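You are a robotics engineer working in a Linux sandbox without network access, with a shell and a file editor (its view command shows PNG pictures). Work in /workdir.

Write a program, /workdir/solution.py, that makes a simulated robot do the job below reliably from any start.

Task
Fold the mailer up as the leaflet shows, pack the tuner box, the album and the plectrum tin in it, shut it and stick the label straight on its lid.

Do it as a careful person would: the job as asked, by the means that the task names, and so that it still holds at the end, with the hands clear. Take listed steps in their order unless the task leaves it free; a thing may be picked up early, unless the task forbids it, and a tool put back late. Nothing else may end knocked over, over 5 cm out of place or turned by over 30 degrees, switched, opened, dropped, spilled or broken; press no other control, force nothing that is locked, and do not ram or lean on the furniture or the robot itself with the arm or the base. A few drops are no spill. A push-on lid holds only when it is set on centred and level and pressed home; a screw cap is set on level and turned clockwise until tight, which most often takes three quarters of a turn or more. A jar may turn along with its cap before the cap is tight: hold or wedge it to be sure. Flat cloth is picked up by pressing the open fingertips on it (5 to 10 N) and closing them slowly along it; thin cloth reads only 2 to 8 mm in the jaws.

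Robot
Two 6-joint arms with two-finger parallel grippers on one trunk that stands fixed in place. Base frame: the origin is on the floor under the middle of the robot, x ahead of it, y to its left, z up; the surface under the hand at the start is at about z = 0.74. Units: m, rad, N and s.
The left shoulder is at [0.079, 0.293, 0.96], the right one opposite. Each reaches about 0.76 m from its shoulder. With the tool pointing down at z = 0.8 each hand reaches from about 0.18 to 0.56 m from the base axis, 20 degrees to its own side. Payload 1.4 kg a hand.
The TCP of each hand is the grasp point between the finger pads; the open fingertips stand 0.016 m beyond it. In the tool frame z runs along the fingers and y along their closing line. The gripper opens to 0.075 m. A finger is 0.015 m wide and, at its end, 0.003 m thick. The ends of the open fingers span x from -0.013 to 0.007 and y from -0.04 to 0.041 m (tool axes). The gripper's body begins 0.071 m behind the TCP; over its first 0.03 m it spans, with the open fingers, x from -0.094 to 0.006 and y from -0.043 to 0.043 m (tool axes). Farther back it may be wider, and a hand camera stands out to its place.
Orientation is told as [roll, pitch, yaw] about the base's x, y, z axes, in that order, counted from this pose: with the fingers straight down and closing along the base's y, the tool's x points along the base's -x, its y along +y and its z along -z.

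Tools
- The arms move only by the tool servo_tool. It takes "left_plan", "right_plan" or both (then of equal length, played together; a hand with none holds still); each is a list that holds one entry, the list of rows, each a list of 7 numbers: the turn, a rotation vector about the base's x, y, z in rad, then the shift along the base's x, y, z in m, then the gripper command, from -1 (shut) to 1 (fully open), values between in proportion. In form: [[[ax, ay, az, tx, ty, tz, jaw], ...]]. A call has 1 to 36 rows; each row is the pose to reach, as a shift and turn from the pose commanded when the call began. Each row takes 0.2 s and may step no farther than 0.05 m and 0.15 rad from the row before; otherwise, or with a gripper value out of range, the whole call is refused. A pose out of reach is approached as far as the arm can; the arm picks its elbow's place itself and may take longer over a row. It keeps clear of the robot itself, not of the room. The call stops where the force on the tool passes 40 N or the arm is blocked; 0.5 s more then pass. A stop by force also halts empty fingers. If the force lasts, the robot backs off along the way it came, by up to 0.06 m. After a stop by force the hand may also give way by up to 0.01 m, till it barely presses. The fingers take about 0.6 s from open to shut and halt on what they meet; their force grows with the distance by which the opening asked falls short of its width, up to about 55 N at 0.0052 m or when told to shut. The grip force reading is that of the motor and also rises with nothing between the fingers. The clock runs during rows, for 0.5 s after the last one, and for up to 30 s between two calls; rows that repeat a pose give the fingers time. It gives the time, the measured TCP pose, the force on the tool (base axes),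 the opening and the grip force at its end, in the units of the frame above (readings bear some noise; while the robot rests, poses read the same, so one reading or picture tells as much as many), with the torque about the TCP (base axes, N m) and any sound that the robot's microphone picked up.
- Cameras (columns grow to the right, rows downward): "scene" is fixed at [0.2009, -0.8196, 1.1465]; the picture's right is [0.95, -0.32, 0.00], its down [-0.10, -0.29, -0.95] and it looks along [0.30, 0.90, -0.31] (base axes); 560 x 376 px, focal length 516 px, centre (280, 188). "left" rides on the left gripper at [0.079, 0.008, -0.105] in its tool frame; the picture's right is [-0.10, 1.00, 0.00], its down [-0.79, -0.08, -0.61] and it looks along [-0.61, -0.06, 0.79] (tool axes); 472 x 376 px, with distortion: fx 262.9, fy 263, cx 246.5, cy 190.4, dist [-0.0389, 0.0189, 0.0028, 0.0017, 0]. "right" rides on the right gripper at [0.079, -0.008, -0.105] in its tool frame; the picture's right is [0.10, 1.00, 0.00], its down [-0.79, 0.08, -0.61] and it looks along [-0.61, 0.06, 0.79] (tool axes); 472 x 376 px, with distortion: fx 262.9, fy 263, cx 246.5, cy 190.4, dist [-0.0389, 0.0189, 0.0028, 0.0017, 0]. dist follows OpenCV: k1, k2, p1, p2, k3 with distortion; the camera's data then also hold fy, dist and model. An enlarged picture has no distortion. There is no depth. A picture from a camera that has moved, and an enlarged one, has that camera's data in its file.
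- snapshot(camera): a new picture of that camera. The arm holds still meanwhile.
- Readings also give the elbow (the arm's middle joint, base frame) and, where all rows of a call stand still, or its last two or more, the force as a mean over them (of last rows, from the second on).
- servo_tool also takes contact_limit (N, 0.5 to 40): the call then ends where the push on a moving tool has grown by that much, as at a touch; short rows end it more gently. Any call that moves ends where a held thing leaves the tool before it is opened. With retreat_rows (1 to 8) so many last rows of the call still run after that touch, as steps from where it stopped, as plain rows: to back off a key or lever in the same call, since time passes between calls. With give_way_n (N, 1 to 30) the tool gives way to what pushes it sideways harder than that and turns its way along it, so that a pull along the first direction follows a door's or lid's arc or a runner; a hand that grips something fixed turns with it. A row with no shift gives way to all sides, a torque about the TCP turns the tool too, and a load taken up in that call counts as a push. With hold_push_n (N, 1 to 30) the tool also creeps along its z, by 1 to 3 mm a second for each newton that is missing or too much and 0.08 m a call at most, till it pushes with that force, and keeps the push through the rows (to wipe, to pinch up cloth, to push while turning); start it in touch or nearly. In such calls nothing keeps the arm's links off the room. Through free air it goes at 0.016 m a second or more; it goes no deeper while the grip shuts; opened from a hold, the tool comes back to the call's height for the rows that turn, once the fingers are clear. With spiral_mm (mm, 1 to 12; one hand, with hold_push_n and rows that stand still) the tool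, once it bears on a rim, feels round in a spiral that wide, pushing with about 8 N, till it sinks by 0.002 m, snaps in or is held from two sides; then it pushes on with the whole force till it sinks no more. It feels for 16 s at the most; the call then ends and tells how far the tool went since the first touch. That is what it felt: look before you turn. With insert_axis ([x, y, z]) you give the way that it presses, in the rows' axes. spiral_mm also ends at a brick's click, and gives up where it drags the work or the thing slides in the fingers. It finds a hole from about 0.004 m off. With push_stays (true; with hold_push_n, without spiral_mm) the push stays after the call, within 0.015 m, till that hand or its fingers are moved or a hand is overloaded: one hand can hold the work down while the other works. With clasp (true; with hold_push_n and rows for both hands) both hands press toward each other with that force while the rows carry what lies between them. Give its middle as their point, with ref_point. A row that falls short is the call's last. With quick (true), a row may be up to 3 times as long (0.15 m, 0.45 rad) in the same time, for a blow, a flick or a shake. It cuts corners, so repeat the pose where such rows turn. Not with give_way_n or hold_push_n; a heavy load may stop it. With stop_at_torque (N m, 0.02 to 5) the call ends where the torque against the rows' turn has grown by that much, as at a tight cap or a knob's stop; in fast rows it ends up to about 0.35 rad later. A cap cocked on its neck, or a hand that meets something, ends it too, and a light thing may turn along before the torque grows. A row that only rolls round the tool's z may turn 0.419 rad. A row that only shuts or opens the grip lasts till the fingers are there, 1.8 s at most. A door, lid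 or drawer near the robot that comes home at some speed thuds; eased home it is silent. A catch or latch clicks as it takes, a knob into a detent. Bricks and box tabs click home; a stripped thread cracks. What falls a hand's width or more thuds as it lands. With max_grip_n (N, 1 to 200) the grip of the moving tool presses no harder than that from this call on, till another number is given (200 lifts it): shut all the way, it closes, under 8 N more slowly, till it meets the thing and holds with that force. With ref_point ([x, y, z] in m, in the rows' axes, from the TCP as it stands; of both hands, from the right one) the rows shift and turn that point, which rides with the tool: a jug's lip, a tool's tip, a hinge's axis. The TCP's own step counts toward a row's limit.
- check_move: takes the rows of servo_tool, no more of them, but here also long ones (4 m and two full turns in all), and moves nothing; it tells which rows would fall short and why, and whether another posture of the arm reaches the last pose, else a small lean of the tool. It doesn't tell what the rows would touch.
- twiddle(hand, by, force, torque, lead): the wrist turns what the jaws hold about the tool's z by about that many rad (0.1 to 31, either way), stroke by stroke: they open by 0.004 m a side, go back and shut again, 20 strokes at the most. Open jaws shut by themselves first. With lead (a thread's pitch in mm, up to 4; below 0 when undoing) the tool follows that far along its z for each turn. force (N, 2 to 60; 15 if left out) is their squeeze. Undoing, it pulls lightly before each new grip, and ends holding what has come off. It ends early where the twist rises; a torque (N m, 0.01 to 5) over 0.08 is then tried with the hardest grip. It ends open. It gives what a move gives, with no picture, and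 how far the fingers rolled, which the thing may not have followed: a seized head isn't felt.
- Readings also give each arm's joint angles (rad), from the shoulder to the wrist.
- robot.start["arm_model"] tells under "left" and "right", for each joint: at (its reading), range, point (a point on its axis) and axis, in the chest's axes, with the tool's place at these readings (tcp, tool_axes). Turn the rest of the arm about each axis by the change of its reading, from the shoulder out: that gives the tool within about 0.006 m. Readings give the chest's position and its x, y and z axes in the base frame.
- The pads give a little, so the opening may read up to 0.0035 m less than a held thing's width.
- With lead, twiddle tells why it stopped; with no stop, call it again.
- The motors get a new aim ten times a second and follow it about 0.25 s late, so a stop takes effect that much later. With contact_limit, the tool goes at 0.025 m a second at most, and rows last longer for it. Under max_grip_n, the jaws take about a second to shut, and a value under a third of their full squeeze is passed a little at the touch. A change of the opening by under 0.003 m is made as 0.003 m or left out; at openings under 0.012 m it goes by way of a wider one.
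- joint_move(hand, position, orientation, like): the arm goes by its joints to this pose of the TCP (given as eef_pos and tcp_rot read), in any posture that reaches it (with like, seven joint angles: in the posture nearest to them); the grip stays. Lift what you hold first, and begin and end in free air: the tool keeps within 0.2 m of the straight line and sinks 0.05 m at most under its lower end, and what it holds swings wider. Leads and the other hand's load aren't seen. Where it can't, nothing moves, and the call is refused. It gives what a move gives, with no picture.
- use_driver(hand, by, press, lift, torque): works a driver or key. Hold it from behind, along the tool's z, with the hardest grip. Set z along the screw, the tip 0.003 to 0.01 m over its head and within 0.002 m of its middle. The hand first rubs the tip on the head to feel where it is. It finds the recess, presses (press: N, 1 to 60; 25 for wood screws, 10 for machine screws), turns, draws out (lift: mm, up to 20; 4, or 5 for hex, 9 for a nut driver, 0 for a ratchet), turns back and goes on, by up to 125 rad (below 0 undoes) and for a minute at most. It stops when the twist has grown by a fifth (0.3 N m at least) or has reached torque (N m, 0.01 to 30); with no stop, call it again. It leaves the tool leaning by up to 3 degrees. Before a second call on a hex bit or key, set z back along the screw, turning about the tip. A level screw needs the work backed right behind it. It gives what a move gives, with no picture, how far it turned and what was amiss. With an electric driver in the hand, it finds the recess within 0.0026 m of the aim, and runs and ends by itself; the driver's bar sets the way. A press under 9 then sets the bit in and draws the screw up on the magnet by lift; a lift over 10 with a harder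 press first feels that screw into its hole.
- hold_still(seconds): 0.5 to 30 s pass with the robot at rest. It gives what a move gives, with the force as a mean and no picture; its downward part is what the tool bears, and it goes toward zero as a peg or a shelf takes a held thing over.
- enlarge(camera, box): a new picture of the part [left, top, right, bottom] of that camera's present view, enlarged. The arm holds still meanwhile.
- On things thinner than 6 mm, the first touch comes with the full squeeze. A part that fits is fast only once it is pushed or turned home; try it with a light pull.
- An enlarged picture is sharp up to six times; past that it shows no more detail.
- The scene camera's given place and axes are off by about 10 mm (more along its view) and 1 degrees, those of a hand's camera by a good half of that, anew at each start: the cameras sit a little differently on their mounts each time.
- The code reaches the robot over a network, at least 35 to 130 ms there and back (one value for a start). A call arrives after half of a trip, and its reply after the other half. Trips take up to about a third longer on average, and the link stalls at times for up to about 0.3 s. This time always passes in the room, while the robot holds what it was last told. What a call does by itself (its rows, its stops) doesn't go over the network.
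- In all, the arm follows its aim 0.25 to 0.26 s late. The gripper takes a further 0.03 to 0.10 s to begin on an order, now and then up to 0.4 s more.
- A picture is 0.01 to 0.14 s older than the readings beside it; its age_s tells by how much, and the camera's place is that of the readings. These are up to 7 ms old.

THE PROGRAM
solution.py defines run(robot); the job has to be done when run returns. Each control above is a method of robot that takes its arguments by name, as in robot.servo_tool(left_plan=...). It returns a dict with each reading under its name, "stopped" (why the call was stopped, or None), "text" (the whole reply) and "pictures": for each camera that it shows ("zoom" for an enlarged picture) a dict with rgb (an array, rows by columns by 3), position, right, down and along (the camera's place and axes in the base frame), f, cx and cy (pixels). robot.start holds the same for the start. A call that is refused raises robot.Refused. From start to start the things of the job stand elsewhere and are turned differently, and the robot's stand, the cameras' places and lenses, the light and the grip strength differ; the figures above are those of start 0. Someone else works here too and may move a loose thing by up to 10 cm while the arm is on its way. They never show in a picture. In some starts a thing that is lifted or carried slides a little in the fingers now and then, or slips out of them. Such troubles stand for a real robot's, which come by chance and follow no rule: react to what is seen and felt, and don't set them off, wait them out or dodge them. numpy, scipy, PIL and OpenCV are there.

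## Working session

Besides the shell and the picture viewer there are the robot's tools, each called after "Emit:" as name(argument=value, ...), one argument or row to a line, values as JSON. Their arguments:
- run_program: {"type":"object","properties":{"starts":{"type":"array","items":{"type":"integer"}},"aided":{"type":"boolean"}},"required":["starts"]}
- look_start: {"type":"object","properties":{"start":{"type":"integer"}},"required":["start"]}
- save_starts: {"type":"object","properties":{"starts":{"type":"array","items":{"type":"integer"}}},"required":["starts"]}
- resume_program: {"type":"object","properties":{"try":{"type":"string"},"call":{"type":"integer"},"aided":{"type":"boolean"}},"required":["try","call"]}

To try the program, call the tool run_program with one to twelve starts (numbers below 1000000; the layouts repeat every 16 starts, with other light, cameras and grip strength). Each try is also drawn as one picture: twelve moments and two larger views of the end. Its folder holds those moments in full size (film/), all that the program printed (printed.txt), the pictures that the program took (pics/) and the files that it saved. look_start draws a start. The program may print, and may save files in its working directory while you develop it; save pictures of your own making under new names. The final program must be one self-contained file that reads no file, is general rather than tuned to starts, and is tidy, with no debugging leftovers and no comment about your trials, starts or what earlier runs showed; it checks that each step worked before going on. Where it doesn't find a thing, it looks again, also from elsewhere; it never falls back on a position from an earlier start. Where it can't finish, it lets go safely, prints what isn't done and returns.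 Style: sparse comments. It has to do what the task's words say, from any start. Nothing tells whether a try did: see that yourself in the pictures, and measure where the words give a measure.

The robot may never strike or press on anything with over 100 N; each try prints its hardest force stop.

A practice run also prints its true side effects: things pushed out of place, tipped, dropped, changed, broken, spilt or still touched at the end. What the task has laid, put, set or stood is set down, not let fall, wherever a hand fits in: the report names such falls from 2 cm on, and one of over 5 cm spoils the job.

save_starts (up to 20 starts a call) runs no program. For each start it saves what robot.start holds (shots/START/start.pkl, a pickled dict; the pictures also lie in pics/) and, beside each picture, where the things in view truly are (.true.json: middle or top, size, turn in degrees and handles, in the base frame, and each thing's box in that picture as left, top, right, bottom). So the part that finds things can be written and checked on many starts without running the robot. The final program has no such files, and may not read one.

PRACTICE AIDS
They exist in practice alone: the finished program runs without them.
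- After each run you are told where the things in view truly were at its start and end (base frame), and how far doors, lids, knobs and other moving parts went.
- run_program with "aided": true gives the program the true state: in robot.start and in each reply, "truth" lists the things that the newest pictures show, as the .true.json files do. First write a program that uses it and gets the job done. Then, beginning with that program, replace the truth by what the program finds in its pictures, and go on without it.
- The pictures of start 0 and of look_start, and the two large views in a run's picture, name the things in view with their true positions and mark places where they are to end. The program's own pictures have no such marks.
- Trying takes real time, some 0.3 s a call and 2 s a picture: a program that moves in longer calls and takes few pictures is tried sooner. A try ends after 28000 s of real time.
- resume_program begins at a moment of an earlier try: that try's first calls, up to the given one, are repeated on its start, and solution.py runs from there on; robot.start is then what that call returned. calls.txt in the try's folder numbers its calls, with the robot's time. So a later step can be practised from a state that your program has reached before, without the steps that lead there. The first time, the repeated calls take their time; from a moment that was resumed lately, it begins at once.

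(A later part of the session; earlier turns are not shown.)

```bash
cd /workdir && cat src/vision.py src/fit.py; cat t1.py
```

```text
THICK = 0.003
MID = THICK / 2
TABLE = 0.74


def mirrored(half):
    return half + [(u, -v) for u, v in half[::-1]]


def blank_panels():
    """name: (parent, hinge point, hinge axis, outline) of the flat blank, in mm; u runs to the lid, v left."""
    P = {
        "floor": (None, (0, 0), (1, 0), mirrored([(-66.5, 108), (66.5, 108)])),
        "front": ("floor", (-66.5, 0), (0, 1), mirrored([(-119, 3), (-123, 9), (-129, 10.5), (-129, 105), (-66.5, 105)])),
        "back": ("floor", (66.5, 0), (0, -1), mirrored([(66.5, 105), (129.5, 105)])),
        "lid": ("back", (129.5, 0), (0, -1), mirrored([(129.5, 97), (259, 97)])),
        "tuck": ("lid", (259, 0), (0, -1), mirrored([(259, 92), (301, 91.5), (308.5, 89.5), (314, 84), (316, 77)])),
    }
    ear = [(68.5, 105), (68.5, 160), (71, 165), (76, 167), (107, 167), (125.5, 144), (127.5, 105)]
    wing = [(132.5, 97), (137, 112), (149, 127), (165, 140), (185, 150), (233, 150), (251, 97)]
    for s, n in ((1, "l"), (-1, "r")):
        def side(points, k=1):
            return [(k * u, s * v) for u, v in points]
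        P["outer_" + n] = ("floor", (0, 108 * s), (s, 0), side([(-66.5, 108), (-66.5, 171.2), (66.5, 171.2), (66.5, 108)]))
        P["top_" + n] = ("outer_" + n, (0, 171.2 * s), (s, 0), side([(-63, 171.2), (-63, 178), (63, 178), (63, 171.2)]))
        P["inner_" + n] = ("top_" + n, (0, 178 * s), (s, 0), side([(-62, 178), (-60.5, 240), (60.5, 240), (62, 178)]))
        P["fear_" + n] = ("front", (-98, 105 * s), (s, 0), side(ear, -1))
        P["bear_" + n] = ("back", (98, 105 * s), (s, 0), side(ear))
        P["wing_" + n] = ("lid", (193, 97 * s), (s, 0), side(wing))
    return {n: (p, np.array([*h, MID * 1000]) / 1000, unit([*a, 0]), np.array(o) / 1000) for n, (p, h, a, o) in P.items()}


PANELS = blank_panels()
SLOTS = [np.array([(a * 19.3, b * 99.5), (a * 47.7, b * 99.5), (a * 47.7, b * 104), (a * 19.3, b * 104)]) / 1000
         for a in (-1, 1) for b in (-1, 1)]


def panel_poses(angles):
    out = {}
    for n, (parent, point, axis, _) in PANELS.items():
        out[n] = np.eye(4) if parent is None else out[parent] @ turn(axis, point, angles.get(n, 0.0))
    return out


def inside(poly, pts):
    a, b = poly[:, None], np.roll(poly, -1, 0)[:, None]
    x, y = pts[None, :, 0], pts[None, :, 1]
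    cross = (a[..., 1] > y) != (b[..., 1] > y)
    at = a[..., 0] + (y - a[..., 1]) * (b[..., 0] - a[..., 0]) / (b[..., 1] - a[..., 1] + 1e-12)
    return (cross & (x < at)).sum(0) % 2 == 1


def rim_points(step=0.005):
    """Points round each panel: panel, place, direction along the rim, direction away from the card, cut or crease."""
    rows = []
    for n, poly, sense in [(n, p[3], 1) for n, p in PANELS.items()] + [("floor", s, -1) for s in SLOTS]:
        for a, b in zip(poly, np.roll(poly, -1, 0)):
            t = unit(b - a)
            out = np.array([t[1], -t[0]])
            out = out * sense * (-1 if inside(poly, ((a + b) / 2 + 1e-4 * out)[None])[0] else 1)
            k = max(1, round(np.linalg.norm(b - a) / step))
            pts = a + (b - a) * ((np.arange(k) + 0.5) / k)[:, None]
            joined = np.any([inside(p[3], pts + 0.0006 * out) for p in PANELS.values()], 0) & (sense > 0)
            rows += [(NAMES.index(n), [*p, MID], [*t, 0], [*out, 0], not j) for p, j in zip(pts, joined)]
    return [np.array(c) for c in zip(*rows)]


def half_planes(outline):
    hull = cv2.convexHull(outline.astype(np.float32))[:, 0]
    t = np.roll(hull, -1, 0) - hull
    n = np.c_[t[:, 1], -t[:, 0]] / np.linalg.norm(t, axis=1)[:, None]
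    return np.resize(np.c_[n, -np.sum(n * hull, 1)], (8, 3))


def carries(a, b):
    return b is not None and (a == b or carries(a, PANELS[b][0]))


NAMES = list(PANELS)
RIM_PANEL, RIM_AT, RIM_ALONG, RIM_OUT, RIM_CUT = rim_points()
OUTLINES = [np.c_[p[3], np.full(len(p[3]), MID)] for p in PANELS.values()]
BOUNDS = np.array([half_planes(p[3]) for p in PANELS.values()])
CARRIES = np.array([[carries(a, b) for b in NAMES] for a in NAMES])


class View:
    """A picture with its camera; T is the camera's pose as the robot reports it."""

    def __init__(self, pic):
        self.rgb = np.asarray(pic["rgb"])
        U, _, V = np.linalg.svd(np.array([pic["right"], pic["down"], pic["along"]]).T)
        self.T = pose(U @ V, pic["position"])
        self.f = np.array([pic["f"], pic.get("fy", pic["f"])])
        self.c = np.array([pic["cx"], pic["cy"]]) - 0.5
        self.dist = np.array(pic.get("dist", [0.0] * 5), float)
        self.size = np.array(self.rgb.shape[1::-1])
        im = cv2.GaussianBlur(self.rgb.astype(np.float32), (0, 0), 0.6)
        self.im = im
        self.yellow = np.minimum(im[..., 0], im[..., 1] * 1.25) - 1.6 * im[..., 2]
        self.blocked = np.zeros(self.rgb.shape[:2], np.uint8)

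    def project(self, Q):
        """Pixels of points given in the camera's frame."""
        p = Q[..., :2] / np.maximum(Q[..., 2:], 1e-3)
        x, y = p[..., 0], p[..., 1]
        k1, k2, p1, p2, _ = self.dist
        r = np.minimum(x * x + y * y, 2.5)
        g = 1 + k1 * r + k2 * r * r
        p = np.stack([x * g + 2 * p1 * x * y + p2 * (r + 2 * x * x), y * g + p1 * (r + 2 * y * y) + 2 * p2 * x * y], -1)
        return p * self.f + self.c

    def rays(self, px):
        K = np.array([[self.f[0], 0, self.c[0]], [0, self.f[1], self.c[1]], [0, 0, 1]])
        p = cv2.undistortPoints(np.asarray(px, float).reshape(-1, 1, 2), K, self.dist).reshape(-1, 2)
        return np.c_[p, np.ones(len(p))]

    def sample(self, im, px):
        px = np.asarray(px, np.float32)
        grid = px if px.ndim == 3 else px[None]
        out = cv2.remap(im, grid[..., 0], grid[..., 1], cv2.INTER_LINEAR, borderMode=cv2.BORDER_REPLICATE)
        return out if px.ndim == 3 else out[0]

    def free(self, px, margin=3):
        ok = np.all((px > margin) & (px < self.size - 1 - margin), -1)
        return ok & (self.sample(self.blocked, np.clip(px, -9, 999)) == 0)


def frames(C, angles):
    return C @ np.array(list(panel_poses(angles).values()))


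def each(F, P):
    return np.einsum("nij,nj->ni", F[:, :3, :3], P) + F[:, :3, 3]


def silhouette(view, F, shrink=1):
    """The pixels that the mailer covers, for F = its panels' poses in the camera's frame."""
    mask = np.zeros(view.size[::-1] // shrink, np.uint8)
    Q = [app(T, outline) for T, outline in zip(F, OUTLINES)]
    px = (np.clip(view.project(np.vstack(Q)), -4000, 4000) + 0.5) / shrink - 0.5
    for q, p in zip(Q, np.split(np.round(px * 16).astype(np.int32), np.cumsum([len(q) for q in Q]))):
        if q[:, 2].min() > 0.01:
            cv2.fillConvexPoly(mask, p, 1, shift=4)
    return mask


def visible_edges(view, F, which=None):
    """Where a camera should see card end: panel, place on it, pixel, and the normal there that leads off the card."""
    i = np.arange(len(RIM_PANEL)) if which is None else np.flatnonzero(which[RIM_PANEL])
    eyes = -np.einsum("pji,pj->pi", F[:, :3, :3], F[:, :3, 3])
    sight = eyes[RIM_PANEL[i]] - RIM_AT[i]
    sight /= np.linalg.norm(sight, axis=1)[:, None]
    cut = RIM_CUT[i] & (np.sum(sight * RIM_OUT[i], 1) > 0.2)
    face = np.r_[np.sign(sight[:, 2]), -np.sign(sight[cut, 2])]
    i, keep, cut = np.r_[i, i[cut]], np.r_[cut | (np.abs(sight[:, 2]) > 0.1), cut[cut]], np.r_[cut, cut[cut]]
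    panel, at = RIM_PANEL[i], RIM_AT[i] + MID * face[:, None] * Z
    Q = each(F[panel], at)
    px = view.project(Q)
    keep &= (Q[:, 2] > 0.03) & view.free(px)
    i, panel, at, Q, px, face, cut = [a[keep] for a in (i, panel, at, Q, px, face, cut)]
    if not len(i):
        return panel, at, px, px
    ray = Q @ F[:, :3, :3]
    t = (MID - eyes[:, 2:]) / (ray[..., 2] + 1e-12)
    hit = eyes[:, None] + t[..., None] * ray
    hit[..., 2] = 1
    hidden = (t > 0) & ((1 - t) * np.linalg.norm(Q, axis=1) > 0.0025) & ((hit @ BOUNDS.transpose(0, 2, 1)).max(2) < 0)
    hidden[panel, np.arange(len(panel))] = False
    along = view.project(each(F[panel], at + 1e-4 * RIM_ALONG[i])) - px
    off = view.project(each(F[panel], at + 1e-4 * np.where(cut[:, None], -face[:, None] * Z, RIM_OUT[i]))) - px
    normal = np.c_[along[:, 1], -along[:, 0]] / (np.linalg.norm(along, axis=1)[:, None] + 1e-12)
    normal *= np.sign(np.sum(normal * off, 1))[:, None]
    mask, step = silhouette(view, F), (2 + 0.002 * view.f[0] / Q[:, 2:]) * normal
    keep = ~hidden.any(0) & (view.sample(mask, px - step) > 0) & (cut | (view.sample(mask, px + step) == 0))
    return panel[keep], at[keep], px[keep], normal[keep]


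def find_steps(view, px, normal, reach):
    """Along each normal, the nearest clear step from card to something else."""
    if not len(px):
        return px, np.zeros(0, bool)
    s = np.arange(-reach - 2, reach + 2.01, 0.5)
    line = px[:, None] + s[None, :, None] * normal[:, None]
    y = view.sample(view.yellow, line)
    drop = (y[:, :-4] - y[:, 4:]) / (np.maximum(y[:, :-4], 0) + 25) * (y[:, :-4] > 12)
    slope = (y[:, :-4] - y[:, 4:]) * (drop > 0.2) * view.free(line[:, 2:-2], 1)
    s = s[2:-2]
    k = np.clip(np.argmax(slope * np.exp(-0.5 * (s / (0.6 * reach)) ** 2), 1), 1, len(s) - 2)
    i = np.arange(len(px))
    for _ in range(3):
        k = np.clip(k + (slope[i, k + 1] > slope[i, k]) - (slope[i, k - 1] > slope[i, k]), 1, len(s) - 2)
    a, b, c = slope[i, k - 1], slope[i, k], slope[i, k + 1]
    sub = np.clip(0.25 * (c - a) / np.maximum(2 * b - a - c, 1e-6), -0.5, 0.5)
    return px + (s[k] + sub)[:, None] * normal, b > 0


def nudge(T, x):
    return T @ pose(rv(x[3:6]), x[:3])


def fit_view(view, C0, angles, reaches=(24, 14, 8, 5, 3), sigma=(0.02, 0.08)):
    """The mailer's pose in one camera's frame, its covariance and the share of edges found."""
    x, scale = np.zeros(6), np.repeat(sigma, 3)
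    for reach in reaches:
        panel, at, px, normal = visible_edges(view, frames(nudge(C0, x), angles))
        if len(px) < 30:
            return C0, np.diag(scale ** 2), 0.0
        seen, ok = find_steps(view, px, normal, reach)
        P, seen, normal = each(frames(np.eye(4), angles)[panel[ok]], at[ok]), seen[ok], normal[ok]

        def res(x):
            return np.r_[np.sum((view.project(app(nudge(C0, x), P)) - seen) * normal, 1), x / scale]
        r = least_squares(res, x, loss="cauchy", f_scale=reach / 5, x_scale=scale, max_nfev=15)
        x = r.x
    return nudge(C0, x), 4 * np.linalg.inv(r.jac.T @ r.jac + np.diag(scale ** -2.0)), np.sum(np.abs(r.fun[:-6]) < 1) / len(px)


def card_mask(view):
    r, g, b = np.moveaxis(view.im, 2, 0)
    warm = (r > 60) & (r > 0.9 * g) & (g > 0.55 * r) & (b < 0.8 * g) & (view.blocked == 0)
    if warm.sum() < 500:
        return warm, warm
    ratio = np.clip(b / (g + 1), 0, 1)
    cut = cv2.threshold((ratio[warm] * 255).astype(np.uint8), 0, 1, cv2.THRESH_OTSU)[0] / 255
    card = warm & (ratio < np.clip(cut, 0.3, 0.52))
    return card, warm & ~card


def find_blank(view, step=0.004):
    """Coarse pose of the flat blank on the table, by matching its shape against the yellow."""
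    x, y = np.meshgrid(np.arange(-0.1, 1.05, step), np.arange(-0.7, 0.6, step), indexing="ij")
    Q = app(inv(view.T), np.stack([x, y, 0 * x + TABLE + THICK], -1))
    px = view.project(Q)
    card, table = card_mask(view)
    seen = view.free(px) & (Q[..., 2] > 0.05) & (np.linalg.norm(Q[..., :2], axis=-1) < 1.3 * Q[..., 2])
    votes = (view.sample(card.astype(np.float32) - table, px) * seen).astype(np.float32)
    n, best = int(0.34 / step), (-np.inf, None)
    for yaw in np.arange(-60, 61, 3) * D:
        R, shape = rv(Z * yaw), np.zeros((2 * n + 1, 2 * n + 1), np.float32)
        for p in PANELS.values():
            cv2.fillPoly(shape, [np.round(((p[3] @ R[:2, :2].T)[:, ::-1] / step + n) * 16).astype(np.int32)], 1, shift=4)
        score = cv2.matchTemplate(votes, shape, cv2.TM_CCORR)
        i, j = np.unravel_index(score.argmax(), score.shape)
        if score[i, j] > best[0]:
            best = score[i, j], pose(R, [x[i + n, 0], y[0, j + n], TABLE])
    return best[1]


FINGER_OUTLINE = np.array([[5.6, 18.5, -54], [5.3, 7.8, -27.7], [5, 3.3, -0.6], [5, 0.5, 0], [-7.3, 0.5, 0], [-32.7, 1.2, -30]]) / 1000


def finger_edges(view, camera, width, reach):
    """The fingers' silhouettes: model points, where they are seen and the normals there."""
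    P, along = [], []
    for s in (-1, 1):
        W = (FINGER_OUTLINE + [0, width / 2, 0]) * [1, s, 1]
        for a, b, n in zip(W, W[1:], (10, 12, 2, 4, 14)):
            P.append(a + (b - a) * ((np.arange(n) + 0.5) / n)[:, None])
            along.append(np.tile(unit(b - a) * s, (n, 1)))
    P, along, C = np.vstack(P), np.vstack(along), inv(camera)
    px = view.project(app(C, P))
    t = view.project(app(C, P + 1e-4 * along)) - px
    normal = np.c_[-t[:, 1], t[:, 0]] / np.linalg.norm(t, axis=1)[:, None]
    s = np.arange(-reach - 1.5, reach + 1.51, 0.5)
    y = view.sample(view.im.mean(2), px[:, None] + s[None, :, None] * normal[:, None])
    slope = y[:, 4:] - y[:, :-4]
    slope, s = slope * (slope > 0.25 * y[:, 4:]), s[2:-2]
    i, k = np.arange(len(px)), np.clip(slope.argmax(1), 1, len(s) - 2)
    a, b, c = slope[i, k - 1], slope[i, k], slope[i, k + 1]
    sub = np.clip(0.25 * (c - a) / np.maximum(2 * b - a - c, 1e-6), -0.5, 0.5)
    return P[b > 8], (px + (s[k] + sub)[:, None] * normal)[b > 8], normal[b > 8]


MOUNT_SIGMA = np.array([0.0035, 0.0035, 0.006, 0.007, 0.007, 0.007])


def fit_mount(views):
    """The hand camera's mount error, from where the open fingers appear in its pictures."""
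    x = np.zeros(6)
    for reach in (16, 10, 5, 3, 2):
        found = [(v, *finger_edges(v, nudge(v.on_hand, x), v.width, reach)) for v in views]

        def res(x):
            e = [np.sum((v.project(app(inv(nudge(v.on_hand, x)), P)) - seen) * n, 1) for v, P, seen, n in found]
            return np.r_[np.concatenate(e) * 2 / np.sqrt(len(views)), x / MOUNT_SIGMA]
        x = least_squares(res, x, loss="cauchy", f_scale=reach / 2.5, x_scale=MOUNT_SIGMA).x
    return x


def block(view, solids, grow=4):
    """Marks the pixels that these convex pieces hide."""
    mask = np.zeros_like(view.blocked)
    for S in solids:
        Q = app(inv(view.T), S)
        Q = Q[Q[:, 2] > 0.02]
        if len(Q) > 2:
            cv2.fillConvexPoly(mask, cv2.convexHull(np.clip(view.project(Q), -3000, 3000).astype(np.int32)), 1)
    view.blocked |= cv2.dilate(mask, np.ones((2 * grow + 1,) * 2, np.uint8))


def on_table(M, x):
    """M shifted along the base's x and y and turned about its own middle."""
    return pose(rv(Z * x[2]) @ M[:3, :3], M[:3, 3] + [x[0], x[1], 0])


class Fit:
    """The mailer's place and hinge angles, fitted to several pictures at once."""

    def __init__(self, views, M, angles):
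        self.views, self.M, self.angles = views, M, dict(angles)
        self.M0, self.angles0 = M, dict(angles)
        self.errors = np.zeros((len(views), 6))  # of each camera's place
        self.votes = []
        for v in views:
            card, table = card_mask(v)
            votes = (1.4 * card - 0.6 * table - 0.4) * (v.blocked == 0)
            w, h = v.size // 2
            scale = np.linalg.norm(v.T[:3, 3] - M[:3, 3]) / v.f[0] / 0.005
            self.votes.append(cv2.resize(votes[:2 * h, :2 * w], (w, h), interpolation=cv2.INTER_AREA) * (2 * scale) ** 2)

    def camera(self, k):
        """From the base frame to that of a camera."""
        T, e = self.views[k].T, self.errors[k]
        return inv(pose(rv(e[3:]) @ T[:3, :3], T[:3, 3] + e[:3]))

    def cover(self, F):
        return sum(votes[silhouette(v, self.camera(k) @ F, 2) > 0].sum() for k, (v, votes) in enumerate(zip(self.views, self.votes)))

    def hits(self, F, which=None, reach=2.5):
        """For each edge point that should show: its panel and whether it does."""
        found = []
        for k, v in enumerate(self.views):
            panel, _, px, normal = visible_edges(v, self.camera(k) @ F, which)
            seen, ok = find_steps(v, px, normal, reach)
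            found.append(np.c_[panel, ok & (np.linalg.norm(seen - px, axis=1) < reach - 0.3)])
        return np.vstack(found).T

    def search_place(self, step):
        P = frames(np.eye(4), self.angles)
        moves = [np.multiply(m, [1, 1, 6]) for m in np.ndindex(3, 3, 3) - np.ones(3) if 0 < np.abs(m).sum() < 3]
        best = self.cover(self.M @ P)
        while step > 0.002:
            score, M = max(((self.cover(M @ P), M) for M in (on_table(self.M, step * m) for m in moves)), key=lambda c: c[0])
            if score > best:
                best, self.M = score, M
            else:
                step /= 2

    def search_angle(self, name, low, high):
        which, scores = CARRIES[NAMES.index(name)], []
        trials = np.arange(low, high + 1, 3) * D
        for a in trials:
            F = frames(self.M, {**self.angles, name: a})
            scores.append(0.3 * self.cover(F) + np.sum(self.hits(F, which, 3.5)[1] - 0.35) - 3 * abs(a - self.angles0[name]))
        self.angles[name] = self.angles0[name] = trials[np.argmax(np.convolve(np.pad(scores, 1, "edge"), [1, 2, 1], "valid"))]

    def refine(self, reaches, loose, place=0.03):
        """Least squares on the edges; loose gives the doubt in each angle."""
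        n, views = len(NAMES), self.views
        doubts = [([0.003] * 3 + [0.006] * 3) if v.arm else ([0.001] * 3 + [0.001] * 3) for v in views]
        sigma = np.r_[place, place, 8 * place, [loose.get(m, 1.5 * D) for m in NAMES], np.ravel(doubts)]
        for reach in reaches:
            F = frames(self.M, self.angles)
            hinges = each(F, np.array([p[1] for p in PANELS.values()]))
            axes = np.einsum("nij,nj->ni", F[:, :3, :3], [p[2] for p in PANELS.values()])
            axes[0] = 0
            rows, misses = [], []
            for k, v in enumerate(views):
                C = self.camera(k)
                panel, at, px, normal = visible_edges(v, C @ F)
                seen, ok = find_steps(v, px, normal, reach)
                panel, P, px, seen, normal = panel[ok], each(F[panel[ok]], at[ok]), px[ok], seen[ok], normal[ok]
                g = np.stack([np.sum((v.project(app(C, P + 1e-5 * e)) - px) * normal, 1) / 1e-5 for e in (X, Y, Z)], 1)
                J = np.zeros((len(P), len(sigma)))
                J[:, :2], J[:, 2] = g[:, :2], np.cross(P - self.M[:3, 3], g)[:, 2]
                J[:, 3:3 + n] = np.sum(np.cross(axes, P[:, None] - hinges) * g[:, None], 2) * CARRIES.T[panel]
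                J[:, 3 + n + 6 * k:9 + n + 6 * k] = -np.c_[g, np.cross(P - v.T[:3, 3], g)]
                rows.append(J)
                misses.append(np.sum((seen - px) * normal, 1))
            J, miss = np.vstack(rows), np.concatenate(misses)
            E = self.M[:3, :3] @ self.M0[:3, :3].T
            x = np.r_[(self.M - self.M0)[:2, 3], np.arctan2(E[1, 0], E[0, 0]), [self.angles[m] - self.angles0[m] for m in NAMES], self.errors.ravel()]
            dx = np.zeros(len(x))
            for scale in (reach, reach / 2, reach / 4, reach / 4):
                w = 1 / (1 + ((miss - J @ dx) / scale) ** 2) ** 2 / (4 + (reach / 3) ** 2)
                H = J.T @ (J * w[:, None]) + np.diag(sigma ** -2.0)
                dx = np.linalg.solve(H, J.T @ (w * miss) - x / sigma ** 2)
            self.M, self.errors = on_table(self.M, dx), self.errors + dx[3 + n:].reshape(-1, 6)
            self.angles = {m: self.angles[m] + d for m, d in zip(NAMES, dx[3:])}
        self.doubt = dict(zip(NAMES, np.sqrt(np.diag(np.linalg.inv(H)))[3:]))
        panel, ok = self.hits(frames(self.M, self.angles))
        self.share = ok.sum() / (len(ok) + 10)
        self.support = {m: ok[panel == k].sum() / (np.sum(panel == k) + 3) for k, m in enumerate(NAMES)}

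    def run(self, ranges, step=0.016):
        """ranges gives the least and greatest angle (degrees) of the hinges that may have moved."""
        loose = {m: 6 * D for m in ranges}
        for reaches in ((14, 9, 6, 4), (6, 4, 3, 3)):
            if step:
                self.search_place(step)
            for m in sorted(ranges, key=NAMES.index):
                self.search_angle(m, *ranges[m])
            if step:
                self.search_place(step / 2)
            self.refine(reaches, loose)
            step = 0
        return self
from lib import *
ims=[]
for f in sorted(glob.glob('runs/045_start3/shot*.pkl')):
    d=pickle.load(open(f,'rb'))
    if d['kw']['camera']!='scene' or d['n'] not in (86,109,113,139,153,177,195,228,264): continue
    b,v=shot(f); t=time.time()
    rg={'front':(-3,150),'back':(-3,150),'inner_l':(-3,50),'inner_r':(-3,50),'wing_l':(-30,60)}
    if d['n']>160: rg.update({k:(-10,120) for k in('fear_l','fear_r','bear_l','bear_r')})
    F=Fit([v],b.M,b.angles).run(rg); T=b.G@truthM(v.truth); tr=tangles(v.truth)
    print(d['n'],'%.1fs'%(time.time()-t),'share %.2f'%F.share,((F.M-T)[:2,3]*1000).round(1),round(logr(F.M[:3,:3]@T[:3,:3].T)[2]/D,1),{k:(round(F.angles[k]/D),tr.get(k),round(float(F.support[k]),1)) for k in rg})
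    ims.append(draw(v,F.camera(0)@F.M,F.angles))
mont(ims,3)
```

```bash
cd /workdir && cat src/world.py src/plan.py src/hands.py
```

```text
class Failed(Exception):
    """A step could not be done."""


STAND = np.array(slab(-0.12, 0.15, -0.42, 0.42, 0.835) + slab(-0.12, 0.15, -0.42, 0.42, 0.895))


class World(Body):
    """The robot with its cameras and what it knows of the mailer."""

    def __init__(self, robot):
        super().__init__(robot)
        self.M = None  # the mailer's floor on the table
        self.angles = dict.fromkeys(PANELS, 0.0)
        self.scene_fix = np.zeros(6)
        self.scene = None

    def picture(self, camera, box=None):
        r = self.robot.snapshot(camera=camera) if box is None else self.robot.enlarge(camera=camera, box=box)
        view = View(next(iter(r["pictures"].values())))
        view.arm = self.arms.get(camera)
        view.nominal = view.T
        if view.arm:
            view.on_hand, view.width = inv(view.arm.reported) @ view.T, view.arm.width
            view.q = view.arm.q - view.arm.zero
        self.place_view(view)
        return view

    def place_view(self, view):
        arm = view.arm
        view.T = arm.chain.fk(view.q + arm.zero) @ nudge(view.on_hand, arm.mount) if arm else nudge(view.nominal, self.scene_fix)
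        view.blocked[:] = 0
        for a in self.arms.values():
            hand, links = a.solids()
            block(view, hand[:-2] if a is arm else hand + links, 5)
        if not arm:
            block(view, [STAND])

    def scene_zoom(self, points, margin=0.02):
        """An enlarged scene picture that takes in these points."""
        full = self.scene
        Q = app(inv(nudge(full.nominal, self.scene_fix)), np.array(points))
        px = full.project(Q)
        half = np.ptp(px, axis=0) / 2 + margin / Q[:, 2].mean() * full.f[0]
        half = min(max(np.max(half / full.size), 0.085), 0.5) * full.size
        mid = np.clip((px.max(0) + px.min(0)) / 2, half, full.size - half)
        if half[0] > 0.45 * full.size[0]:
            return self.picture("scene")
        return self.picture("scene", [int(v) for v in (*(mid - half), *(mid + half))])

    def corners(self, names=PANELS):
        poses = panel_poses(self.angles)
        return np.vstack([app(self.M @ poses[n], np.c_[PANELS[n][3], np.full(len(PANELS[n][3]), MID)]) for n in names])

    def calibrate(self, sights):
        """Joint zero errors of both arms and the blank's place, from hand pictures of the flat blank."""
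        M0 = self.M

        def unpack(x):
            return nudge(M0, [x[0], x[1], x[2], 0, 0, x[3]]), {self.left: x[4:10], self.right: x[10:16]}

        weights = []
        for view, C, cov in sights:
            tip = app(inv(C) @ inv(view.on_hand), [0, 0, -0.1])
            G = np.block([[np.eye(3), np.cross(np.eye(3), tip)], [np.zeros((3, 3)), np.eye(3)]])
            noise = G @ np.diag([0.0008] * 3 + [0.003] * 3) ** 2 @ G.T
            weights.append(np.linalg.cholesky(np.linalg.inv(cov + noise)).T)
        scale = np.r_[0.05, 0.05, 0.001, 0.2, [0.025] * 12, [0.004] * 6]

        def mount(arm, x):
            turned = x[16:19] if arm is self.left else x[19:22]
            m = arm.mount + np.r_[0, 0, 0, turned]
            m[:3] -= np.cross(turned, [0, 0, 0.13])
            return m

        def res(x):
            M, zero = unpack(x)
            e = []
            for (view, C, _), W in zip(sights, weights):
                T = view.arm.chain.fk(view.q + zero[view.arm]) @ nudge(view.on_hand, mount(view.arm, x))
                E = inv(C) @ inv(T) @ M
                e.append(W @ np.r_[E[:3, 3], logr(E[:3, :3])])
            return np.r_[np.concatenate(e), x / scale]
        r = least_squares(res, np.zeros(22), loss="soft_l1", x_scale=scale)
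        self.M, zero = unpack(r.x)
        return zero, {a: mount(a, r.x) for a in zero}, np.median(np.abs(r.fun[:-22]))

    def survey(self):
        """Finds the blank and calibrates the arms and cameras on it."""
        L, R = self.left, self.right
        self.scene = self.picture("scene")
        self.move({a: Way(self.home(a), 0.075) for a in (L, R)})
        sights, views = [], {L: [], R: []}
        for a in (R, L):
            self.move({a: Way(tool([-0.25, -0.25 * a.side, -1], [-1, 0.35 * a.side, 0], [0.35, 0.04 * a.side, 0.93]))})
            views[a].append(self.picture(a.name))
            view = views[a][0]
            a.mount = fit_mount(views[a])
            self.place_view(view)
            C, cov, share = fit_view(view, inv(view.T) @ find_blank(view), {})
            if share > 0.4:
                sights.append((view, C, cov))
            self.move({a: Way(self.home(a))})
        if not sights:
            raise Failed("the blank was not found")
        M = sights[0][0].T @ sights[0][1]
        self.M = pose(rv(Z * np.arctan2(M[1, 0], M[0, 0])), [*M[:2, 3], TABLE])
        for a in (R, L):
            s = a.side
            for z, x, p in (([0.1, -0.2, -1], [-1, 0.1, 0], [0.03, 0.10, 0.10]), ([0.3, -0.3, -1], [-0.1, 1, 0], [0.0, -0.03, 0.10]),
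                            ([0.5, -0.6, -1], [0.4, 1, 0], [0.1, 0.02, 0.13]), ([0, -0.7, -1], [-1, 0.2, 0], [0.06, 0.03, 0.10]),
                            ([-0.1, 0.1, -1], [-0.5, -1, 0], [0.0, 0.16, 0.11])):
                flip = [1, s, 1]
                place = app(self.M, np.multiply(p, flip))
                place[:2] = max(place[0], 0.33), s * max(s * place[1], -0.05)
                T = tool(np.multiply(z, flip), np.multiply(x, flip), place)
                if a.chain.ik(T, margin=0.08)[1] > 1e-3:
                    continue
                self.move({a: Way(T)})
                view = self.picture(a.name)
                views[a].append(view)
                C, cov, share = fit_view(view, inv(view.T) @ self.M, {})
                if share < 0.5:
                    C, cov, share = fit_view(view, inv(view.T) @ find_blank(view), {})
                if share > 0.45:
                    sights.append((view, C, cov))
            self.move({a: Way(self.home(a))})
            a.mount = fit_mount(views[a])
        self.sights = sights
        zero, mount, self.misfit = self.calibrate(sights)
        for a in (L, R):
            a.zero, a.mount = zero[a], mount[a]
            a.read(self.reply)
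            a.rest()
        self.calibrate_scene()
        self.shares = len(sights)

    def calibrate_scene(self):
        view = self.scene_zoom(self.corners(), 0.04)
        best = (0, None)
        for C0 in (inv(view.T) @ self.M, inv(view.T) @ find_blank(view)):
            C, _, share = fit_view(view, C0, {}, sigma=(0.03, 0.03))
            best = max(best, (share, C), key=lambda b: b[0])
        self.scene_share = best[0]
        if best[0] > 0.3:
            E = inv(view.nominal) @ self.M @ inv(best[1])
            self.scene_fix = np.r_[E[:3, 3], logr(E[:3, :3])]

    def home(self, a):
        return tool([0, 0, -1], [-1, 0.3 * a.side, 0], [0.33, 0.27 * a.side, 0.95])


def surface(solid, step):
    """Points on the edges and faces of a piece given by two four-cornered ends."""
    a, b = solid[:4], solid[4:]
    spans = (a[0] - a[2], b[0] - b[2]), (a[0] - a[1], b[0] - b[1]), a - b
    i, j, k = np.meshgrid(*[np.linspace(0, 1, int(np.linalg.norm(s, axis=1).max() / step) + 2) for s in spans])
    on = (i % 1 == 0) | (j % 1 == 0) | (k % 1 == 0)
    i, j, k = i[on, None], j[on, None], k[on, None]
    ends = [(1 - i) * ((1 - j) * e[0] + j * e[1]) + i * ((1 - j) * e[2] + j * e[3]) for e in (a, b)]
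    return (1 - k) * ends[0] + k * ends[1]


def panel_points(outline, step=0.011):
    rim = [a + (b - a) * t for a, b in zip(outline, np.roll(outline, -1, 0))
           for t in np.linspace(0, 1, int(np.linalg.norm(b - a) / 0.007) + 1, endpoint=False)]
    grid = np.stack(np.meshgrid(*map(np.arange, outline.min(0) + step / 2, outline.max(0), (step, step))), -1).reshape(-1, 2)
    P = np.vstack([rim, grid[inside(outline, grid)]])
    return np.c_[P, np.full(len(P), MID)]


PANEL_POINTS = {n: panel_points(p[3]) for n, p in PANELS.items()}
STAND_POINTS = surface(np.array(slab(0.11, 0.15, -0.42, 0.42, 0.835) + slab(0.11, 0.15, -0.42, 0.42, 0.895)), 0.02)
WRIST = np.array([-0.044, 0, -0.182])
NOTHING = np.zeros((0, 3))


def box_distance(P, low, high):
    d = np.maximum(np.subtract(low, P), P - high)
    return np.linalg.norm(np.maximum(d, 0), axis=-1) + np.minimum(d.max(-1), 0)


def rod_distance(P, a, b):
    a, d = a[:, None], (b - a)[:, None]
    t = np.clip(np.sum((P - a) * d, -1) / np.sum(d * d, -1), 0, 1)
    return np.linalg.norm(P - a - t[..., None] * d, axis=-1)


def arm_distance(R, t, joints, width, points):
    """Distances of points from the hand and forearm, for a batch of postures."""
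    P = (points - t[:, None]) @ R
    x, y, z = P[..., 0], np.abs(P[..., 1]) - width / 2, P[..., 2]
    cuts = np.array(FINGER[::-1]).T
    sides = np.stack([x - 0.006, 0.72 * (np.interp(z, cuts[0], cuts[1]) - x), -y, y - np.interp(z, cuts[0], cuts[2]), z, -0.085 - z], -1)
    finger = np.linalg.norm(np.maximum(sides, 0), axis=-1) + np.minimum(sides.max(-1), 0)
    half = max(0.046, width / 2 + 0.03)
    wrist = t + R @ WRIST
    return np.min([
        finger, box_distance(P, (-0.098, -half, -0.11), (0.006, half, -0.085)),
        box_distance(P, (-0.02, -0.02, -0.15), (0.11, 0.02, -0.115)),
        rod_distance(points, t + R @ [-0.05, 0, -0.125], wrist) - 0.038,
        rod_distance(points, wrist, joints[:, 3]) - 0.045, np.linalg.norm(points - joints[:, 3:4], axis=-1) - 0.06,
        rod_distance(points, joints[:, 3], joints[:, 2]) - 0.042], 0)


def arm_points(arm, q, width):
    R, t, joints, _ = arm.chain.batch(q[None])
    T, wrist = pose(R[0], t[0]), t[0] + R[0] @ WRIST
    rods = [(app(T, [-0.05, 0, -0.125]), wrist, 0.038), (wrist, joints[0, 3], 0.045), (joints[0, 3], joints[0, 2], 0.042)]
    return np.vstack([app(T, surface(s, 0.028)) for s in hand_solids(width)]
                     + [a + (b - a) * k + r * BALL for a, b, r in rods for k in (0, 0.33, 0.67, 1)] + [joints[0, 3] + 0.06 * BALL])


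class Aim:
    """What one waypoint asks: the hand's point `on` at `at`, leanings (tool axis, direction, weight) and room."""

    def __init__(self, at, on=(0, 0, 0), leans=(), opening=0.0, push=NO_PUSH, things=NOTHING, other=NOTHING,
                 firm=1.0, room=0.014, touch=True):
        self.at, self.on, self.leans, self.opening = np.array(at, float), np.array(on, float), leans, opening
        self.push, self.things, self.firm, self.room, self.touch = np.array(push, float), things, firm, room, touch
        self.robot = np.vstack([STAND_POINTS, other])
        self.robot_room = np.r_[np.full(len(STAND_POINTS), 0.025), np.full(len(other), 0.05)]
        self.corners = np.vstack(hand_solids(opening))


def motor_angles(arm, Q, push):
    R, t, joints, axes = arm.chain.batch(Q)
    return Q - arm.zero + np.cross(axes, t[:, None] - joints) @ push / KP


def aim_errors(arm, aim, q):
    """Weighted shortfalls of one waypoint at q and at small steps from it."""
    Q = q + np.vstack([np.zeros(6), 1e-4 * np.eye(6)])
    R, t, joints, _ = arm.chain.batch(Q)
    motor = motor_angles(arm, Q, aim.push)
    out = [(t + R @ aim.on - aim.at) * aim.firm / 0.001]
    out += [(R @ a - b) * w if np.ndim(b) else ((R @ a)[:, 2:] - b) * w for a, b, w in aim.leans]
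    out.append(np.maximum(np.maximum(arm.chain.lo - motor, motor - arm.chain.hi) + 0.09, 0) * 60)
    out.append(np.maximum(Q[:, 2:3] - 2.65, 0) * 15 + np.maximum(0.95 - np.minimum(Q, motor)[:, 2:3], 0) * 25)
    lowest = TABLE + (np.minimum(-0.25 * aim.corners[:, 2] - 0.006, 0.014) if aim.touch else aim.room)
    out.append(np.maximum(lowest - (aim.corners @ R[:, 2].T).T - t[:, 2:], 0) / 0.003)
    reach = np.linalg.norm(aim.things - t[0] - R[0] @ aim.on, axis=1)
    room = np.clip(0.35 * reach - 0.009, -0.008 if aim.touch else aim.room, aim.room)
    for state, points, room, scale in (((R, t, joints), aim.things, room, 0.004),
                                       (arm.chain.batch(motor)[:3], aim.robot, aim.robot_room, 0.003)):
        short = room - arm_distance(*[s[:1] for s in state], aim.opening, points)[0]
        worst = np.argsort(-short)[:min(np.sum(short > 0), 40)]
        weight = 1 / (scale * (1 + 0.25 * np.arange(len(worst))))
        out.append((room[worst] - arm_distance(*state, aim.opening, points[worst])) * weight)
    out = np.hstack(out)
    return out[0], (out[1:] - out[0]).T / 1e-4


def solve(arm, aims, Q, smooth=2.0, rounds=25, fixed=()):
    """Joint angles that best meet a row of aims, and what they still cost."""
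    n = len(aims)
    S = np.kron(np.diff(np.eye(n), axis=0), np.eye(6)) * smooth
    S = S.T @ S
    free = np.array([k not in fixed for k in range(n)])

    def weigh(Q):
        parts = [aim_errors(arm, a, q) if f else (np.zeros(6), 1e5 * np.eye(6)) for a, q, f in zip(aims, Q, free)]
        return sum(e @ e for e, _ in parts) + Q.ravel() @ S @ Q.ravel(), parts
    (cost, parts), damp = weigh(Q), 100.0
    for _ in range(rounds):
        H, g = S + damp * np.eye(6 * n), S @ Q.ravel()
        for k, (e, J) in enumerate(parts):
            H[6 * k:6 * k + 6, 6 * k:6 * k + 6] += J.T @ J
            g[6 * k:6 * k + 6] += J.T @ e
        step = np.linalg.solve(H, -g).reshape(n, 6)
        new = Q + step / np.maximum(1, np.abs(step).max(1, keepdims=True) / 0.3)
        for _ in range(2):
            new[free] = pull_in(arm, aims, new, [(e + J @ d)[:3] for (e, J), d in zip(parts, new - Q)])[free]
        trial = weigh(new)
        if trial[0] < cost:
            done = cost - trial[0] < 0.004 * cost + 0.01 and damp < 50
            Q, (cost, parts), damp = new, trial, max(damp / 4, 0.5)
            if done:
                break
        elif damp > 2e4:
            break
        else:
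            damp *= 6
    return Q, [e @ e for e, _ in parts], cost


def pull_in(arm, aims, Q, errors):
    """Takes the curvature out of a step, so that each point lies where the linear step meant it to."""
    R, t, joints, axes = arm.chain.batch(Q)
    p = t + np.einsum("kij,kj->ki", R, [a.on for a in aims])
    want = np.array([a.at + e * 0.001 / a.firm for a, e in zip(aims, errors)])
    J = np.cross(axes, p[:, None] - joints)
    return Q + (J @ np.linalg.solve(J.transpose(0, 2, 1) @ J + 1e-4 * np.eye(3), (want - p)[..., None]))[..., 0]


class Plan:
    """The cheapest of several ways (lists of aims) to do one thing."""

    def __init__(self, arm, choices, seeds=((0, -1.3), (0, 0), (0, 1.3)), smooth=2.0):
        self.arm, starts = arm, []
        for k, aims in enumerate(choices):
            bare = [Aim(a.at, a.on, a.leans, a.opening, a.push, firm=a.firm) for a in aims]
            d = aims[0].at - arm.chain.point[0]
            for swing, roll in seeds:
                Q = [np.array([np.arctan2(d[1], d[0]), 0.4, 1.5, 1.0, np.pi / 2 + swing, roll])]
                for a in bare:
                    Q.append(solve(arm, [a], Q[-1][None], rounds=12)[0][0])
                Q = np.array(Q[1:])
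                if all(j != k or np.abs(Q - P).max() > 0.25 for _, j, P in starts):
                    Q, _, cost = solve(arm, aims, Q, smooth, 6)
                    starts.append((cost, k, Q))
        ends = [(solve(arm, choices[k], Q, smooth), k) for _, k, Q in sorted(starts, key=lambda s: s[0])[:3]]
        (self.Q, self.costs, self.cost), self.choice = min(ends, key=lambda e: e[0][2])
        self.aims = choices[self.choice]
        self.poses = [arm.chain.fk(q) for q in self.Q]

    def swept(self, which=slice(None)):
        """The points that this arm's motors are told to pass."""
        return np.vstack([arm_points(self.arm, motor_angles(self.arm, q[None], a.push)[0], a.opening)
                          for q, a in zip(self.Q[which], self.aims[which])])


def clearance(arm, Q, width, points):
    return arm_distance(*arm.chain.batch(Q)[:3], width, points).min(1) if len(points) else np.ones(len(Q))


def between(Q, n):
    return np.vstack([np.linspace(a, b, n, endpoint=False) for a, b in zip(Q, Q[1:])] + [Q[-1]])


def route(arm, q0, q1, opening, things, other, room=0.025):
    """Postures that lead from q0 to q1 clear of everything, and the least room they leave."""
    A, B = arm.chain.fk(q0)[:3, 3], arm.chain.fk(q1)[:3, 3]
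    n = int(np.clip(max(np.linalg.norm(B - A) / 0.03, np.abs(q1 - q0).max() / 0.2), 3, 12)) + 2
    t = np.linspace(0, 1, n)[:, None]
    ends = clearance(arm, np.array([q0, q1]), opening, things)
    best = (-np.inf, None)
    for bulge in ([0, 0, 0.02], [0, 0, 0.08], [-0.06, 0, 0.08], [-0.03, 0.1 * arm.side, 0.08], [0, 0, 0.16]):
        P = A + t * (B - A) + np.sqrt(np.abs(np.sin(np.pi * t))) * bulge
        Q = q0 + t * (q1 - q0)
        Q[1:-1] = [arm.chain.ik(pose(arm.chain.fk(q)[:3, :3], p), q, 0.1)[0] for q, p in zip(Q[1:-1], P[1:-1])]
        aims = [Aim(p, opening=opening, things=things, other=other, firm=0.02, room=room, touch=False) for p in P]
        Q = solve(arm, aims, Q, 6.0, 12, (0, n - 1))[0]
        fine = between(Q, 3)
        least = min(clearance(arm, fine, opening, things).min() - min(ends.min(), 0.012) + 0.012,
                    clearance(arm, fine[2:-2], opening, aims[0].robot).min() + 0.002)
        best = max(best, (least, Q), key=lambda b: b[0])
        if least > 0.009:
            break
    return best[1], best[0]


UP = np.array([0, 0, 0.02])
HOLD = 20.0  # N with which a hand holds the mailer down


def ramp(x, xs, ys):
    return float(np.interp(x, xs, ys))


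class Block:
    """A box-shaped thing; T is the middle of its underside."""

    def __init__(self, T, size):
        self.T, self.size = T, np.array(size)

    def corners(self):
        a, b, h = self.size / [2, 2, 1]
        return app(self.T, slab(-a, a, -b, b, 0) + slab(-a, a, -b, b, h))

    def points(self):
        return surface(self.corners(), 0.015)


class Hands(World):
    """Planned moves among the things on the table."""

    def __init__(self, robot):
        super().__init__(robot)
        self.fixed = NOTHING  # points of the label feeder
        self.items = {}

    def other(self, arm):
        return self.right if arm is self.left else self.left

    def spot(self, u, v, z=0.0):
        return app(self.M, [u, v, z])

    def way(self, u, v, z=0.0):
        return self.M[:3, :3] @ unit([u, v, z])

    def frame(self, name, **angles):
        return self.M @ panel_poses({**self.angles, **angles})[name]

    def things(self, skip=(), **angles):
        poses = panel_poses({**self.angles, **angles})
        card = [app(self.M @ poses[n], P) for n, P in PANEL_POINTS.items() if n not in skip]
        P = np.vstack(card + [self.fixed] + [item.points() for item in self.items.values()])
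        return P[P[:, 2] > TABLE + 0.005]

    def occupied(self, arm):
        """The points that an arm's motors are told to take up."""
        return arm_points(arm, motor_angles(arm, arm.q_goal[None], arm.push)[0], arm.opening)

    def travel(self, arm, q, opening=None):
        """Goes to a posture through free air."""
        opening = arm.opening if opening is None else opening
        Q, room = route(arm, arm.q_goal, q, max(opening, arm.opening), self.things(), self.occupied(self.other(arm)))
        log('   travel', arm.name, len(Q), round(room, 3))
        return self.move({arm: [Way(arm.chain.fk(q), opening, NO_PUSH, 0.035) for q in between(Q, 2)[1:]]})

    def park(self, *arms):
        for a in arms:
            self.travel(a, a.chain.ik(self.home(a), a.chain.q0)[0])

    def land(self, arm, T):
        """Comes down from just above T until the tips rest on what lies there."""
        self.move({arm: Way(shift(T, 0.008 * Z), speed=0.015)})
        self.settle(arm)
        self.move({arm: Way(shift(T, -0.004 * Z), speed=0.003)})
        arm.rest()

    def lift_off(self, arm, T):
        self.move({arm: Way(push=NO_PUSH)})
        arm.rest()
        self.move({arm: Way(T, speed=0.02)})

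    def plan_hold(self, arm, spots, things, other, brace=NO_PUSH):
        """Where and how a hand can press the mailer down, clear of the other hand's work."""
        choices, lean = [], self.way(0.15, -0.5 * arm.side, -1)
        for p in spots:
            down = Aim(self.spot(*p, THICK), leans=[(Z, lean, 2)], push=brace - HOLD * Z, things=things, other=other)
            above = Aim(down.at + 0.03 * Z - 0.02 * lean, leans=down.leans, things=self.things(), touch=False, room=0.01)
            choices.append([above, down])
        return Plan(arm, choices, smooth=8)

    def hold(self, plan):
        arm = plan.arm
        self.travel(arm, plan.Q[0], 0.0)
        self.land(arm, plan.poses[1])
        self.move({arm: Way(push=-HOLD * Z)})

    def work(self, arm, ways, **options):
        """Moves one hand; if the other holds the mailer down, it leans against the push."""
        holder = self.other(arm)
        if holder.push[2] > -5:
            return self.move({arm: ways}, **options)
        push, brace = arm.push, []
        for w in ways:
            push = push if w.push is None else np.asarray(w.push, float)
            brace.append(Way(push=holder.push * Z - 0.75 * push * [1, 1, 0]))
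        return self.move({arm: ways, holder: brace}, **options)

    def sight(self, arm):
        """Corrects the mailer's place, as this arm sees it."""
        view = self.picture(arm.name)
        C, cov, share = fit_view(view, inv(view.T) @ self.M, self.angles, (10, 6, 3))
        near = app(inv(self.M), arm.at[:3, 3]) * [1, 1, 0]
        e = app(view.T @ C, near) - app(self.M, near)
        log('   sight', arm.name, round(share, 2), (e * 1000).round(1))
        return e if share > 0.3 else 0 * e

    def approach(self, plan):
        """Goes to a plan's first posture and gives its poses, shifted to where this hand sees the mailer."""
        arm = plan.arm
        self.travel(arm, plan.Q[0], plan.aims[0].opening)
        self.settle(arm, tol=0.002, tries=2)
        e = self.sight(arm)
        plan.poses = [shift(arm.chain.fk(q), e) for q in plan.Q]
        return plan.poses

    def follow(self, plan, keys, speed=0.008, loaded=True, **options):
        ways = [Way(plan.poses[k], plan.aims[k].opening, plan.aims[k].push * loaded, speed) for k in keys]
        return self.work(plan.arm, ways, **options)
```

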